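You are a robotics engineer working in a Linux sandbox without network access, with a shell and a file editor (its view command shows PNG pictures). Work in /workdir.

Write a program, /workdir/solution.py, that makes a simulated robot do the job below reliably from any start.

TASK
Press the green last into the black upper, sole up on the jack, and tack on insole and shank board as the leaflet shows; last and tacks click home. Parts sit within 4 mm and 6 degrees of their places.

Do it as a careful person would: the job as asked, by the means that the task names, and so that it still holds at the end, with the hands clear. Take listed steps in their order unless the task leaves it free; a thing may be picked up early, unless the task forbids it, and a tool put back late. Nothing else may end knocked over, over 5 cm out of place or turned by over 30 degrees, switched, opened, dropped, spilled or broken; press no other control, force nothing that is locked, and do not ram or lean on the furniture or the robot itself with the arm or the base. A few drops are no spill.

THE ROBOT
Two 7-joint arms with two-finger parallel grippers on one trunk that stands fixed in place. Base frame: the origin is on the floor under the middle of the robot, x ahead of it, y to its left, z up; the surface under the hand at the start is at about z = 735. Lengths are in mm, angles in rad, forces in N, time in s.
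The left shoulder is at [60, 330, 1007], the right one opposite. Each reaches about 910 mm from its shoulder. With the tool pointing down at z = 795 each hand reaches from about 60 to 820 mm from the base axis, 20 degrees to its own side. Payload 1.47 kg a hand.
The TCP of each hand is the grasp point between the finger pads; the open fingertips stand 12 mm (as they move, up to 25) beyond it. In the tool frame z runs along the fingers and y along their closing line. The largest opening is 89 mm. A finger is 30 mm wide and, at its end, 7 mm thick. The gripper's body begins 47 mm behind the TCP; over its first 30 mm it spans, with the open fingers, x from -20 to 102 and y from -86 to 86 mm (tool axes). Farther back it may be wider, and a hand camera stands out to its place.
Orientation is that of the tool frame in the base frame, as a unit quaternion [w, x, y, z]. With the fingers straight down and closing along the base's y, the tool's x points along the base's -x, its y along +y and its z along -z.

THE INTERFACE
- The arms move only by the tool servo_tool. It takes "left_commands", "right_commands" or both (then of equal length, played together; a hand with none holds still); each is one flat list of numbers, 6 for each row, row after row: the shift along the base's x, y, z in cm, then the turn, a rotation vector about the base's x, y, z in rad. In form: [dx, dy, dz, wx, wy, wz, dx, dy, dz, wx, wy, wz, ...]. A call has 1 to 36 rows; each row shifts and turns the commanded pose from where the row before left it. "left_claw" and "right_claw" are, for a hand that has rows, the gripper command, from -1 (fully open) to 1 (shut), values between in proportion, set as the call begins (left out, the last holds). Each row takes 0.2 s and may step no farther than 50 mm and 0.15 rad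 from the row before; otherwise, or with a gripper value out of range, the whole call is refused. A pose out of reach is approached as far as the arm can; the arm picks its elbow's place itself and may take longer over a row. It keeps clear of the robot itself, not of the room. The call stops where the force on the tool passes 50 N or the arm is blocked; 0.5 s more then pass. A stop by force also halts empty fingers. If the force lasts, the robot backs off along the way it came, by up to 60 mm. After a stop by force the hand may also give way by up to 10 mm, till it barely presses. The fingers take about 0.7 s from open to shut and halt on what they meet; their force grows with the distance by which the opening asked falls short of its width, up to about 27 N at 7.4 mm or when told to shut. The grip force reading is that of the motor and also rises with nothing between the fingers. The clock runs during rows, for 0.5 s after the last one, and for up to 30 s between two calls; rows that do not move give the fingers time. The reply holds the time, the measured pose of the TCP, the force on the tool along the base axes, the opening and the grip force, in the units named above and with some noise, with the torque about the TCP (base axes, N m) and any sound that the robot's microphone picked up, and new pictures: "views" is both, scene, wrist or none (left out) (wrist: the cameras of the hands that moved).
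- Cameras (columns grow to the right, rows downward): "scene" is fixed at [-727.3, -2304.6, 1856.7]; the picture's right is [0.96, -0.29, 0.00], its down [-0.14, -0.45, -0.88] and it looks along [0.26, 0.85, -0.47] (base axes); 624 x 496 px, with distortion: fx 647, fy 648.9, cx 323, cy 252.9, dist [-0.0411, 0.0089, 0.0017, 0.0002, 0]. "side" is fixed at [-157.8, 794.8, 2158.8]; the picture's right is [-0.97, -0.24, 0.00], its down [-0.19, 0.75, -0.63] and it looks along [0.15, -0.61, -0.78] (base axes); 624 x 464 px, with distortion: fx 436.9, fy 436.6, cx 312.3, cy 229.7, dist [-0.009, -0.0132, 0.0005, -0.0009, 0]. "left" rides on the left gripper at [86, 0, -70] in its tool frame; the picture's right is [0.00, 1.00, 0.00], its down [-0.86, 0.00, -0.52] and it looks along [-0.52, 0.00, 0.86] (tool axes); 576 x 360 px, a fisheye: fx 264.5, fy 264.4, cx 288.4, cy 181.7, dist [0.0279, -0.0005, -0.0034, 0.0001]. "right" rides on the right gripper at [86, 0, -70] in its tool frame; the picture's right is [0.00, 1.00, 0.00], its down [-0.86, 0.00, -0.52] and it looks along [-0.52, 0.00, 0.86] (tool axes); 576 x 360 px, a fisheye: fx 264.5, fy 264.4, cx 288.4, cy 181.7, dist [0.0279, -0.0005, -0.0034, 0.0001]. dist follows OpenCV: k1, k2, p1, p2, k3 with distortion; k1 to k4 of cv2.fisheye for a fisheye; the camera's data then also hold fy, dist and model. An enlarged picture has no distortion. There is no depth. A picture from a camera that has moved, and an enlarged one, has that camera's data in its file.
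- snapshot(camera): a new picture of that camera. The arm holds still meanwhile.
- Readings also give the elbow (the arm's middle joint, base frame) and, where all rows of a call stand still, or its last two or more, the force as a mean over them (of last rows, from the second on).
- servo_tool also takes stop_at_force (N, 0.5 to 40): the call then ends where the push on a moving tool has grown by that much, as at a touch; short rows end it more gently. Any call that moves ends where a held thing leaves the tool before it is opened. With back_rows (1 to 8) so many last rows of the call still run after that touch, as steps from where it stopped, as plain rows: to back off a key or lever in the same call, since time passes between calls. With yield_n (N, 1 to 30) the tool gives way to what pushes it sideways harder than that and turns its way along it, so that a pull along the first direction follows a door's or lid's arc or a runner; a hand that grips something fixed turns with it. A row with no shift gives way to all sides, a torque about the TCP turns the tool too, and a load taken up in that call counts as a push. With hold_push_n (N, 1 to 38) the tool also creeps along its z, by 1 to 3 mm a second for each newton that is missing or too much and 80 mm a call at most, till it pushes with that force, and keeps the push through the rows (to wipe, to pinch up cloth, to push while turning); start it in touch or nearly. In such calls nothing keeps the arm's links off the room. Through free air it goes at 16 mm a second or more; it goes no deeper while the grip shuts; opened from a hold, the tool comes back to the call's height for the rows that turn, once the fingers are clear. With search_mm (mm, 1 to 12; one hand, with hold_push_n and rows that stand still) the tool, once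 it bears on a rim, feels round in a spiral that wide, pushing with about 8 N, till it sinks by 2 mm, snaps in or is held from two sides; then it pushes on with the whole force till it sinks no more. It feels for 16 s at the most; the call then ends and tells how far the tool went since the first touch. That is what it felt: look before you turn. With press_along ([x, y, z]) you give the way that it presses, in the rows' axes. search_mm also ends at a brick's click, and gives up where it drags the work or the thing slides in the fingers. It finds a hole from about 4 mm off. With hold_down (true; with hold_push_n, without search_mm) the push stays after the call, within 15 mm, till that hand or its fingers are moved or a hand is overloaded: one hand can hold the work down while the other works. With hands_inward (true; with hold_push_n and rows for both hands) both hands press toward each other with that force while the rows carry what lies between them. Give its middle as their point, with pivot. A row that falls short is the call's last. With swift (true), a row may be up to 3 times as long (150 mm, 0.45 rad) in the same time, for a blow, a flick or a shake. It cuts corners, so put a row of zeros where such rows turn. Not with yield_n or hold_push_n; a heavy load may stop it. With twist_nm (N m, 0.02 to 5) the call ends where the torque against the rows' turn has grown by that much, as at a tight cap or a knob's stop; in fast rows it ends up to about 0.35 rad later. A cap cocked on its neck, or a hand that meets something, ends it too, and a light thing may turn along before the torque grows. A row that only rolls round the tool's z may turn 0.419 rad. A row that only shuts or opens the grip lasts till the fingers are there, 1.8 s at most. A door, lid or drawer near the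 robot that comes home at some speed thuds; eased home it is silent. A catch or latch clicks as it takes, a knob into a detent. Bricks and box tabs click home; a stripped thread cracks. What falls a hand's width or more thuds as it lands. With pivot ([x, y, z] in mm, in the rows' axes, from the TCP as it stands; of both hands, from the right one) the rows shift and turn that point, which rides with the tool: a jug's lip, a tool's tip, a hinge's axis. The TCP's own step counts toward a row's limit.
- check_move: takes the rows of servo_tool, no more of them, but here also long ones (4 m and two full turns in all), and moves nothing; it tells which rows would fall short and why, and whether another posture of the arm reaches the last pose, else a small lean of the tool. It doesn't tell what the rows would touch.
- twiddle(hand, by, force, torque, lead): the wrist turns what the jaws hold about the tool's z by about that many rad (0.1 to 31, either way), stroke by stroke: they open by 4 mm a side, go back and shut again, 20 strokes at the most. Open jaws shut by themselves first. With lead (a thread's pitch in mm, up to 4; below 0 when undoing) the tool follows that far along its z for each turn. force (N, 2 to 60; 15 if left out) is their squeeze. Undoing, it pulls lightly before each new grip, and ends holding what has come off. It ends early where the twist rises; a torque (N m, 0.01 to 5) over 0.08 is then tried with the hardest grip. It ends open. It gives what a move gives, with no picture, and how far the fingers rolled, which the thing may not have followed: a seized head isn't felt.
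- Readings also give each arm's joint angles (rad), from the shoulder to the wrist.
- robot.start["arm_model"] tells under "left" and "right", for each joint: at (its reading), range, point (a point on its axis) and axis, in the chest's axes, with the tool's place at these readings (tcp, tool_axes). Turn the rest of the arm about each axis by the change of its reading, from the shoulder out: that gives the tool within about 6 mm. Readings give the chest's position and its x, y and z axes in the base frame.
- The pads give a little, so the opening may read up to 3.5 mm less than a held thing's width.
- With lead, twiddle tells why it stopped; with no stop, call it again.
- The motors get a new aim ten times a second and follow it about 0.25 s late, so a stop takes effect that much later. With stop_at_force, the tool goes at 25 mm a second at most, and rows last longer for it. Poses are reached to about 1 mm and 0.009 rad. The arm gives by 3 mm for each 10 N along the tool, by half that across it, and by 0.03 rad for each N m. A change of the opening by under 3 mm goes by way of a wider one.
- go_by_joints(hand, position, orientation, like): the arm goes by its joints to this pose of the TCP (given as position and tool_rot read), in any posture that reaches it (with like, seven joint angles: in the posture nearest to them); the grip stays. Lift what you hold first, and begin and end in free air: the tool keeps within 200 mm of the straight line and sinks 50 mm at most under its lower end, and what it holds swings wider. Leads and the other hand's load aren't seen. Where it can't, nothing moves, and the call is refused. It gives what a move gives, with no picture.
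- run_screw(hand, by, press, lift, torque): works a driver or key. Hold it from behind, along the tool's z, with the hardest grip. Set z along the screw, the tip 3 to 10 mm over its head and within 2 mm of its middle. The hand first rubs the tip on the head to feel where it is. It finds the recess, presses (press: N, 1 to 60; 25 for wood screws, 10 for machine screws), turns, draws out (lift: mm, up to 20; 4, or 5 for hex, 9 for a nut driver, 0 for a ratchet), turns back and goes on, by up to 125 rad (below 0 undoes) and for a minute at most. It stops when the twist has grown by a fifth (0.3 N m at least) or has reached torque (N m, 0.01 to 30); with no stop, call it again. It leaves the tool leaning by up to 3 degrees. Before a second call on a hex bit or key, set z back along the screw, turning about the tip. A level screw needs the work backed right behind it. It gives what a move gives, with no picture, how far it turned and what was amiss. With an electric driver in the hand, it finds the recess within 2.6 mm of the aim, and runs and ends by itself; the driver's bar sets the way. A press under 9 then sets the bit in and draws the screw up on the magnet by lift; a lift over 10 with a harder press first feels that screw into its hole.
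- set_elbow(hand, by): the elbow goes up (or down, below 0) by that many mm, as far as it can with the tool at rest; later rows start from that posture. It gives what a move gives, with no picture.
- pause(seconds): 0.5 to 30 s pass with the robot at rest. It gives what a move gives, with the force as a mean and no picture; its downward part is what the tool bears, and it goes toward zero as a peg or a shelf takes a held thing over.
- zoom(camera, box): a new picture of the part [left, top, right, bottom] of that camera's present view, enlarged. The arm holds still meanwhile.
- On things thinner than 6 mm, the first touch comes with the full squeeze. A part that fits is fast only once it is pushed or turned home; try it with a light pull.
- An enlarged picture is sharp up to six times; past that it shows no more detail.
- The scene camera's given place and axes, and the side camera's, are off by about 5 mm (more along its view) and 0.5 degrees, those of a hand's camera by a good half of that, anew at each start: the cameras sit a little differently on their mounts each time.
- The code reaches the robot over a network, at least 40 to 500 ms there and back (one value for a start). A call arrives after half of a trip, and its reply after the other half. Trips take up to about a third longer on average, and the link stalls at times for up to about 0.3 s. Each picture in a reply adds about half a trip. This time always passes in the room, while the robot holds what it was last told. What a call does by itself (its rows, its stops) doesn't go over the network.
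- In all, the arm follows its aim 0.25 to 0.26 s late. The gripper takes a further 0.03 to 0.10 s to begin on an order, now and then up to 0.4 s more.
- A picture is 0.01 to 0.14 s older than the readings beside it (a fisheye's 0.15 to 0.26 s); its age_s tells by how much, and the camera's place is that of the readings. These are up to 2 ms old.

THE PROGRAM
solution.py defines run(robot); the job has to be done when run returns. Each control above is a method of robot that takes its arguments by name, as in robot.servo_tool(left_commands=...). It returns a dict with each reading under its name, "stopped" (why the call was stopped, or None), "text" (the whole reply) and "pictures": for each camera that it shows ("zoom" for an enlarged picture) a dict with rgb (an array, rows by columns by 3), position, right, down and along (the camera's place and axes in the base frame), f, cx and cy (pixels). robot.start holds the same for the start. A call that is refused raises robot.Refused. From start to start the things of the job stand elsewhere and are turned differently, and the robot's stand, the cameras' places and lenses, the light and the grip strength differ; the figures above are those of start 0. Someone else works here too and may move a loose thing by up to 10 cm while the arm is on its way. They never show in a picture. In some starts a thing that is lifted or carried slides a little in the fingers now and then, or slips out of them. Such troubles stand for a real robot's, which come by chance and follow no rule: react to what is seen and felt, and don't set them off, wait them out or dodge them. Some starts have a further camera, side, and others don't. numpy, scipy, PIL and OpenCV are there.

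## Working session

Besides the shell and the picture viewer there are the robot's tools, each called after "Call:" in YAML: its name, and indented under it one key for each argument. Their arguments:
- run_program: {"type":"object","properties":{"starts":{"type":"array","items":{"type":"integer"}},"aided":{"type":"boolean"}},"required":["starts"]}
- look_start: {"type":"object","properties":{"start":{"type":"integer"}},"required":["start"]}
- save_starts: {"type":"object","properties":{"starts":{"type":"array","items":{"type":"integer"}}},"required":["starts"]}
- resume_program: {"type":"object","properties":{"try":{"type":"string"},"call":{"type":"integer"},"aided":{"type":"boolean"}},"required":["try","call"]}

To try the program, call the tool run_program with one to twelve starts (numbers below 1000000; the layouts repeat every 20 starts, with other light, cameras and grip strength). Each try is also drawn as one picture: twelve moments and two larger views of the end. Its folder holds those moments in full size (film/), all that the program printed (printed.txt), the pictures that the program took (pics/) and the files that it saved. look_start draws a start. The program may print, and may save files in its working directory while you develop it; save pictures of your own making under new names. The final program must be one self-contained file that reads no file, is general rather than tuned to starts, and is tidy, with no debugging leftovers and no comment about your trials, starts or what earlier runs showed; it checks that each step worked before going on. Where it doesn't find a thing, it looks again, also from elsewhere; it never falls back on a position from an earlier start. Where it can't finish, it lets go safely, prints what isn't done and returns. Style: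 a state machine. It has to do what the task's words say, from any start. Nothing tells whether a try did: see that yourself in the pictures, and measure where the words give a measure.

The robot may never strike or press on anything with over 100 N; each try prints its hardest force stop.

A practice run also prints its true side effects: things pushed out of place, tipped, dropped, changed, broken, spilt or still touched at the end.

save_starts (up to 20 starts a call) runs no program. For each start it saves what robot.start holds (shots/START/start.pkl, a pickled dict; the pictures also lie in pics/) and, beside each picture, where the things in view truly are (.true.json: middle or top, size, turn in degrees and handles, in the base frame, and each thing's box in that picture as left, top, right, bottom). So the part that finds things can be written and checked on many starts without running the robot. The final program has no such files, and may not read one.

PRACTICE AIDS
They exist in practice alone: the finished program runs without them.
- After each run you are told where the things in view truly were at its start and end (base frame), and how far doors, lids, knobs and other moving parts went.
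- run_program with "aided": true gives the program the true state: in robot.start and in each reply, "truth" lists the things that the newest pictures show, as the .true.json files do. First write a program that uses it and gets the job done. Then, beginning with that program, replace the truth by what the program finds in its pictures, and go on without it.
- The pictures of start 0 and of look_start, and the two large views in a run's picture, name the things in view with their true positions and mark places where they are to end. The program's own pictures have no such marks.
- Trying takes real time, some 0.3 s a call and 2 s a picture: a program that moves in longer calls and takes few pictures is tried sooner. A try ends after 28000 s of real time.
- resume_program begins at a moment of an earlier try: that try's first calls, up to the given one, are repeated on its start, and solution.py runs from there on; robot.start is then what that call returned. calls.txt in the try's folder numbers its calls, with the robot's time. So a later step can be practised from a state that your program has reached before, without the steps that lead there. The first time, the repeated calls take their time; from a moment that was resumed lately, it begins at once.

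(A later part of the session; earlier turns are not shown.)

```bash
cd /workdir && cat src/30_arm.py src/35_cell.py dev/dbg.py dev/base.py dev/vs.py
```

```text
def surface_points(solids, spacing=9.0):
    """Points along all lines between the corners of each solid."""
    points = []
    for corners in solids:
        for a, b in itertools.combinations(corners, 2):
            points.append(np.linspace(a, b, int(np.linalg.norm(b - a) / spacing) + 2))
    points = np.concatenate(points)
    return points[np.unique(np.round(points / 3), axis=0, return_index=True)[1]]


@functools.lru_cache(maxsize=None)
def hand_points(gap):
    return surface_points(hand_solids(gap))


# ---------------------------------------------------------------- the arms


class Trouble(Exception):
    """A step did not go as it should; the state machine decides what to do about it."""


class Block:
    """A box in the room. Its back may lean: the front face then slopes away by so much per mm of height."""

    def __init__(self, pose, x, y, z, lean=0.0):
        self.inv, self.lean = pose.inv, lean
        self.low, self.high = np.array([x, y, z], float).T

    def distance(self, points):
        q = self.inv @ points
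        out = np.maximum(self.low - q, q - self.high)
        if self.lean:
            slope = (self.low[0] + self.lean * (q[:, 2] - self.low[2]) - q[:, 0]) / np.hypot(1, self.lean)
            out[:, 0] = np.maximum(out[:, 0], slope)
        return np.linalg.norm(np.maximum(out, 0), axis=1) + np.minimum(out.max(1), 0)


class Arm:
    REST = np.array([0, 0, 0, 1.5, 0, 1.2, 0])

    def __init__(self, cell, name):
        self.cell, self.name = cell, name
        start = cell.robot.start
        model = start["arm_model"][name]
        chest = Pose(start["chest position"], np.transpose(start["chest axes"]))
        self.zero, (self.low, self.high) = np.array(model["at"]), np.transpose(model["range"])
        self.pivots, self.axes = chest @ model["point"], unit(np.array(model["axis"]) @ chest.R.T)
        self.tool = chest @ Pose(model["tcp"], Rotation.from_matrix(np.transpose(model["tool_axes"])).as_matrix())
        self.cross = np.array([np.cross(np.eye(3), a) for a in self.axes])
        self.lens = start["pictures"].get(name)
        self.mount = Pose()
        self.load = None

    def reading(self, key):
        return np.array(self.cell.reply[f"{self.name}_{key}"], float)

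    @property
    def pose(self):
        return Pose(self.reading("position"), Rotation.from_quat(np.roll(self.reading("tool_rot"), -1)).as_matrix())

    @property
    def joints(self):
        return self.reading("joint angles")

    @property
    def gap(self):
        return float(self.reading("finger_gap"))

    @property
    def other(self):
        return self.cell.left if self is self.cell.right else self.cell.right

    # -- kinematics

    def forward(self, joints):
        by = (joints - self.zero)[:, None, None]
        turns = np.eye(3) + np.sin(by) * self.cross + (1 - np.cos(by)) * self.cross @ self.cross
        R, t, pivots, axes = np.eye(3), np.zeros(3), np.zeros((7, 3)), np.zeros((7, 3))
        for i in range(7):
            pivots[i], axes[i] = R @ self.pivots[i] + t, R @ self.axes[i]
            R = R @ turns[i]
            t = pivots[i] - R @ self.pivots[i]
        return Pose(R @ self.tool.p + t, R @ self.tool.R), pivots, axes

    def inverse(self, goal, joints, settle=0):
        """Joint angles for a pose, found from the given ones; for some steps they are drawn toward a tidy posture."""
        for step in range(settle + 20):
            pose, pivots, axes = self.forward(joints)
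            miss = np.r_[(goal.p - pose.p) / 300, rotvec(goal.R @ pose.R.T)]
            if step >= settle and np.abs(miss).max() < 2e-3:
                return joints
            J = np.vstack([np.cross(axes, pose.p - pivots).T / 300, axes.T])
            inverse = J.T @ np.linalg.inv(J @ J.T + 1e-3 * np.eye(6))
            move = inverse @ miss
            if step < settle:
                pull = (self.REST - joints) * [0.3, 0.1, 0.5, 0, 0.15, 0.1, 0.1]
                move += pull - inverse @ J @ pull
            joints = np.clip(joints + move * min(1, 0.5 / np.abs(move).max()), self.low + 0.05, self.high - 0.05)
        return None

    def ease(self, joints):
        """How far (rad) a posture is from the joints' stops, a straight arm and a straight wrist."""
        return min((joints - self.low).min(), (self.high - joints).min(), joints[3] - 0.3, joints[5] - 0.15)

    def posture(self, goal):
        """An easy posture for the pose, elbow up, or None."""
        out = goal.p - 200 * goal.R[:, 2] - self.pivots[0]
        sign = self.axes[0][2]
        swing = np.arctan2(out[1], out[0])
        level = turn(Z, -np.degrees(swing)) @ goal.R
        for roll in (0.0, 1.0):
            seed = self.REST + [sign * swing, 0, 0, 0.5, roll * sign * np.sign(level[1, 2]) * 1.4, 0, 0]
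            tool = self.forward(seed)[0]
            about = rotvec(goal.R @ tool.R.T) @ self.forward(seed)[2][6]
            seed[6] = np.clip(about, -2.8, 2.8)
            joints = self.inverse(goal, seed, settle=14)
            if joints is not None and self.ease(joints) > 0.12:
                return joints
        return None

    def follow(self, poses, joints):
        """The postures along a line of poses, or None where the arm cannot follow it with ease."""
        path = []
        for pose in poses:
            joints = self.inverse(pose, joints)
            if joints is None or self.ease(joints) < 0.04:
                return None
            path.append(joints)
        return path

    # -- clearance

    def links(self, joints):
        """Balls (middles, radii) that stand for the arm from the shoulder to the gripper's body."""
        pose, pivots, _ = self.forward(joints)
        spine = [pivots[1], pivots[3], pivots[4], pivots[6], pose.p - 125 * pose.R[:, 2]]
        middles = np.concatenate([np.linspace(a, b, n) for a, b, n in zip(spine, spine[1:], (5, 8, 3, 2))])
        return middles, np.r_[np.full(5, 70), np.linspace(70, 55, 8), np.full(3, 52), 48, 45]

    def clearance(self, joints, gap=None, partner=True):
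        """The least distance from the arm, the hand and its load to the room and the other arm."""
        pose = self.forward(joints)[0]
        points = hand_points(int(self.gap if gap is None else gap))[::3]
        points = pose @ (points if self.load is None else np.vstack([points, self.load]))
        middles, radii = self.links(joints)
        everything, size = np.vstack([points, middles]), np.r_[np.zeros(len(points)), radii]
        least = (self.cell.distance(everything) - size).min()
        if partner:
            theirs, their_size = self.other.balls()
            apart = np.linalg.norm(everything[::2, None] - theirs, axis=-1) - their_size - size[::2, None]
            least = min(least, apart.min())
        return float(least)

    def balls(self):
        middles, radii = self.links(self.joints)
        points = hand_points(int(self.gap))[::12]
        points = self.pose @ (points if self.load is None else np.vstack([points, self.load[::3]]))
        return np.vstack([middles, points]), np.r_[radii, np.full(len(points), 8.0)]

    # -- motion

    def line(self, goal, start=None, step=40.0, swing=0.13):
        start = start or self.pose
        shift, about = goal.p - start.p, rotvec(goal.R @ start.R.T)
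        count = int(np.ceil(max(np.linalg.norm(shift) / step, np.linalg.norm(about) / swing, 1)))
        shares = np.arange(1, count + 1) / count
        if count > 3:
            shares = np.cumsum(np.r_[0.3, 0.7, np.ones(count - 2), 0.7, 0.3]) / count
        return [start.nudged(s * np.r_[shift, about]) for s in shares]

    def play(self, poses, **options):
        """Sends the poses as rows. Returns why the arm was stopped, or None."""
        rows = [np.r_[(b.p - a.p) / 10, rotvec(b.R @ a.R.T)] for a, b in zip([self.pose] + poses, poses)]
        for i in range(0, len(rows), 36):
            reply = self.cell.call("servo_tool", **{f"{self.name}_commands": np.ravel(rows[i:i + 36]).tolist()}, **options)
            if reply["stopped"]:
                return reply["stopped"]
        return None

    def glide(self, goal, step=40.0, swing=0.13):
        """A straight move through free air."""
        stopped = self.play(self.line(goal, step=step, swing=swing))
        if stopped or self.pose.off(goal)[0] > 8:
            raise Trouble(f"the {self.name} arm did not get where it should ({stopped})")

    def feel(self, goal, force, step=5.0):
        """A slow straight move that ends at a touch. Returns whether it did."""
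        return self.play(self.line(goal, step=step), stop_at_force=force) is not None

    def trim(self, goal):
        """Takes out the millimetre by which a move falls short."""
        for _ in range(3):
            far, turned = self.pose.off(goal)
            if far < 0.3 and turned < 0.3:
                break
            self.play(self.line(goal, step=10))

    def claw(self, gap, rows=1):
        """Opens or shuts the fingers to this gap; 0 is the full squeeze."""
        order = float(np.clip(1 - 2 * gap / OPEN, -1, 1))
        self.cell.call("servo_tool", **{f"{self.name}_commands": [0.0] * 6 * rows, f"{self.name}_claw": order})

    def weigh(self):
        self.cell.call("pause", seconds=0.8)
        return self.reading("wrist_force")

    def route(self, goal, joints, margin):
        """Postures from here to the goal whose straight connections keep clear: direct, or by way of raised ones."""
        here = self.joints
        least = min(margin, self.clearance(here) - 1, self.clearance(joints) - 1)

        def free(a, b):
            count = int(np.abs(b - a).max() / 0.09) + 2
            floor = min(self.forward(a)[0].p[2], self.forward(b)[0].p[2]) - 45
            return all(self.forward(q)[0].p[2] > floor and self.clearance(q) > least for q in np.linspace(a, b, count))

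        if free(here, joints):
            return [joints]
        home = self.posture(self.home)
        ups = [[self.inverse(p.shifted([-back, 0, rise]), q) for rise, back in ((60, 0), (130, 30), (200, 80))]
               for p, q in ((self.pose, here), (goal, joints))]
        outs = [here] + [q for q in ups[0] if q is not None and free(here, q)]
        ins = [joints] + [q for q in ups[1] if q is not None and free(q, joints)]
        for via in ([], [home]):
            for a, b in itertools.product(outs, ins):
                chain = [a] + via + [b]
                if all(free(p, q) for p, q in zip(chain, chain[1:])):
                    return [q for q in chain if q is not here and q is not joints] + [joints]
        return None

    def travel(self, goal, joints=None, margin=20.0):
        """A long move, by the joints, that keeps clear of the room and the other arm."""
        joints = self.posture(goal) if joints is None else joints
        route = None if joints is None else self.route(goal, joints, margin)
        if route is None:
            raise Trouble(f"the {self.name} arm has no way to {np.round(goal.p)}")
        for q in route:
            pose = goal if q is joints else self.forward(q)[0]
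            try:
                reply = self.cell.call("go_by_joints", hand=self.name, position=pose.p.tolist(), like=q.tolist(),
                                       orientation=np.roll(Rotation.from_matrix(pose.R).as_quat(), 1).tolist())
                stopped = reply["stopped"]
            except self.cell.robot.Refused:
                count = int(np.abs(q - self.joints).max() / 0.04) + 2
                stopped = self.play([self.forward(k)[0] for k in np.linspace(self.joints, q, count)[1:-1]] + [pose])
            if stopped or self.pose.off(pose)[0] > 10:
                raise Trouble(f"the {self.name} arm was stopped on its way ({stopped})")

    @property
    def home(self):
        return Pose([360, 1.15 * self.pivots[0][1], 1060], DOWNWARD)

    def park(self):
        if self.pose.off(self.home)[0] > 20:
            self.travel(self.home)

    # -- the hand's camera

    def picture(self, target=None, radius=None):
        """The camera's whole picture, or an enlargement of a ball round the target."""
        hands = [arm.pose @ solid for arm in (self, self.other) for solid in hand_solids(arm.gap)[2:10]]
        if target is None:
            picture = self.cell.call("snapshot", camera=self.name)["pictures"][self.name]
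        else:
            self.lens = self.lens or self.cell.call("snapshot", camera=self.name)["pictures"][self.name]
            whole = View(self.lens)
            whole.pose = self.pose @ CAMERA @ self.mount
            half = int(np.clip(radius * whole.scale(target), 24, 175))
            size = np.array(whole.rgb.shape[1::-1])
            u, v = (int(c) for c in np.clip(whole.project(target), half, size - half))
            picture = self.cell.call("zoom", camera=self.name, box=[u - half, v - half, u + half, v + half])["pictures"]["zoom"]
        return View(picture, self.mount, hands)

    def viewpoint(self, target, distance, tilt, azimuth, rolls=(0, 45, -45, 90, -90, 135, -135, 180), margin=25.0):
        """A pose and posture from which the camera sees the target: so far off, tilted from above toward the azimuth."""
        toward = turn(Z, azimuth) @ X
        for roll in rolls:
            R = turn(np.cross(Z, toward), tilt) @ turn(Z, roll) @ DOWNWARD @ turn(Y, CAMERA_TILT)
            pose = Pose(target - R @ (CAMERA.p + distance * CAMERA.R[:, 2]), R)
            joints = self.posture(pose)
            if joints is not None and self.clearance(joints) > margin:
                return pose, joints
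        return None

    def look(self, target, radius, distance, directions, **options):
        """Goes to the first direction (tilt, azimuth) that can be taken up, and enlarges the target from there."""
        for tilt, azimuth in directions:
            found = self.viewpoint(target, distance, tilt, azimuth, **options)
            if found and self.route(*found, 20.0):
                self.travel(*found)
                return self.picture(target, radius)
        raise Trouble(f"the {self.name} camera cannot get a view of {np.round(target)}")


class Cell:
    """The robot, its latest readings, and what is known of the room."""

    def __init__(self, robot):
        self.robot, self.reply, self.clicks = robot, dict(robot.start), 0
        self.left, self.right = Arm(self, "left"), Arm(self, "right")
        self.bench = 735.0
        self.blocks = {}

    def call(self, control, **arguments):
        reply = getattr(self.robot, control)(**arguments)
        self.reply.update(reply)
        self.clicks += "click" in reply["text"].lower()
        return reply

    def distance(self, points, without=()):
        least = points[:, 2] - self.bench
        for name, blocks in self.blocks.items():
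            for block in () if name in without else blocks:
                least = np.minimum(least, block.distance(points))
        return least


# ---- development only
import pickle as _pk
np.set_printoptions(precision=2,suppress=True,linewidth=200)
_n=[0]; _truth={}; _tag=['']; _tacks={}
_call=Cell.call
def _logged(self,control,**a):
    r=_call(self,control,**a); _n[0]+=1
    if r.get('truth') is not None and r.get('pictures'):
        seen={}
        for t in r['truth']: seen.setdefault(t['name'],[]).append(t)
        _truth.update(seen)
        for t in seen.get('insole tack',[]): _tacks[tuple(np.round(np.array(t['centre'][:2])/8))]=t
    snd=[l for l in r['text'].split('\n') if any(w in l.lower() for w in('sound','click','thud','heard','felt'))]
    if r['stopped'] or snd: print('   [%d t%.0f %s]'%(_n[0],r['time_s'],control),(r['stopped'] or '')[:110],snd)
    return r
Cell.call=_logged
_pic=Arm.picture
def _saved(self,*a,**k):
    v=_pic(self,*a,**k); v.n=_n[0]; v.tag=_tag[0]; v.arm=self.name
    v.tools={h.name:(h.pose.p,h.pose.R,h.gap) for h in(self,self.other)}; v.truth=dict(_truth)
    d=dict(v.__dict__); d['tones']=None; d['given']=(v.given.p,v.given.R); d['pose']=(v.pose.p,v.pose.R); d['rgb']=cv2.imencode('.png',v.rgb)[1]
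    _pk.dump(d,open('v%04d.pkl'%_n[0],'wb')); return v
Arm.picture=_saved
def show(a,tag=''):
    print(tag,a.name,a.pose.p,'F',a.reading('wrist_force'),'T',a.reading('torque'),'gap',a.gap,a.reading('grasp_force'))
def tr(*names):
    for n in names:
        for t in _truth.get(n,[]): print('   truth',n,t['centre'],t['yaw'],t['tilt'],t['foot_top_z'])
def ps(P): return '%s r%s'%(P.p.round(1),np.degrees(rotvec(P.R)).round(1))
def psu(P): return '%s r%s'%(P.p.round(1),np.degrees(rotvec(P.R@DOWNWARD)).round(1))
import pickle,glob,json,sys
import numpy as np
np.set_printoptions(precision=2,suppress=True,linewidth=200)
for _f in sorted(glob.glob('/workdir/src/*.py')): exec(compile(open(_f).read(),_f,'exec'))
def load(f): return pickle.load(open(f,'rb'))
def mount6(c): return Pose(c[:3],spin(c[3:6]))
def grid(ims,cols,sc=1,out='/workdir/tmp/m.png'):
    ims=[cv2.resize(i,None,fx=sc,fy=sc,interpolation=cv2.INTER_AREA if sc<1 else cv2.INTER_CUBIC) for i in ims]
    H=max(i.shape[0] for i in ims);W=max(i.shape[1] for i in ims)
    ims=[cv2.copyMakeBorder(i,0,H-i.shape[0],0,W-i.shape[1],0) for i in ims]
    while len(ims)%cols: ims.append(np.zeros_like(ims[0]))
    cv2.imwrite(out,np.vstack([np.hstack(ims[i:i+cols]) for i in range(0,len(ims),cols)])[...,::-1])
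def gam(rgb,g=.7): return (255*(rgb/255.)**g).astype(np.uint8)
def dots(im,uv,col=(255,0,0),r=1):
    for u in np.asarray(uv).reshape(-1,2):
        if np.abs(u).max()<1e4: cv2.circle(im,(int(round(u[0]*16)),int(round(u[1]*16))),int(r*16),col,-1,cv2.LINE_AA,4)
def qR(q): return Rotation.from_quat([q[1],q[2],q[3],q[0]]).as_matrix()
def tool(c,h): return Pose(c[h+'_position'],qR(c[h+'_tool_rot']))
def lv(run,n):
    f=glob.glob('/workdir/runs/%03d_*/v%04d.pkl'%(run,n))[0] if isinstance(run,int) else run
    d=load(f); v=View.__new__(View); v.__dict__.update(d); v.tones=None; v.rgb=cv2.imdecode(d['rgb'],1); v.given=Pose(*d['given']); v.pose=Pose(*d['pose']); return v
def lvs(run,start='*',tag=None):
    V=[lv(f,0) for f in sorted(glob.glob('/workdir/runs/%03d_start%s/v[0-9][0-9][0-9][0-9].pkl'%(run,start)))]
    return [v for v in V if tag is None or v.tag==tag]
def lab(im,t): im=np.ascontiguousarray(im); cv2.putText(im,str(t),(4,22),0,.8,(255,255,0),2); return im
def ps(P): return '%s r%s'%(P.p.round(1),np.degrees(rotvec(P.R)).round(1))
def psu(P): return '%s r%s'%(P.p.round(1),np.degrees(rotvec(P.R@DOWNWARD)).round(1))
DATA=[(17,1),(17,2),(17,3),(18,0),(18,6),(18,10),(18,15),(18,19),(18,12)]
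def TT(v,n,i=0):
    t=v.truth[n][i]; return Pose(t['centre'],turn(Z,t['yaw']))
def cal(r,s,tag=None):
    M=load('/workdir/tmp/mounts.pkl'); V=lvs(r,s,tag)
    for v in V: v.pose=v.given@Pose(*M[r,s,v.arm])
    return V
# vs.py run[:start[:tag]] cols scale [n ...|a-b]
exec(open('/workdir/dev/base.py').read())
r=sys.argv[1].split(':'); V=lvs(int(r[0]),*r[1:]); sel=[]
for a in sys.argv[4:]:
    a=[int(x) for x in a.split('-')]; sel+=range(a[0],a[-1]+1)
if sel: V=[v for v in V if v.n in sel]
grid([lab(gam(v.rgb,.8),'%d %s'%(v.n,v.arm[0])) for v in V],int(sys.argv[2]),float(sys.argv[3]))
```

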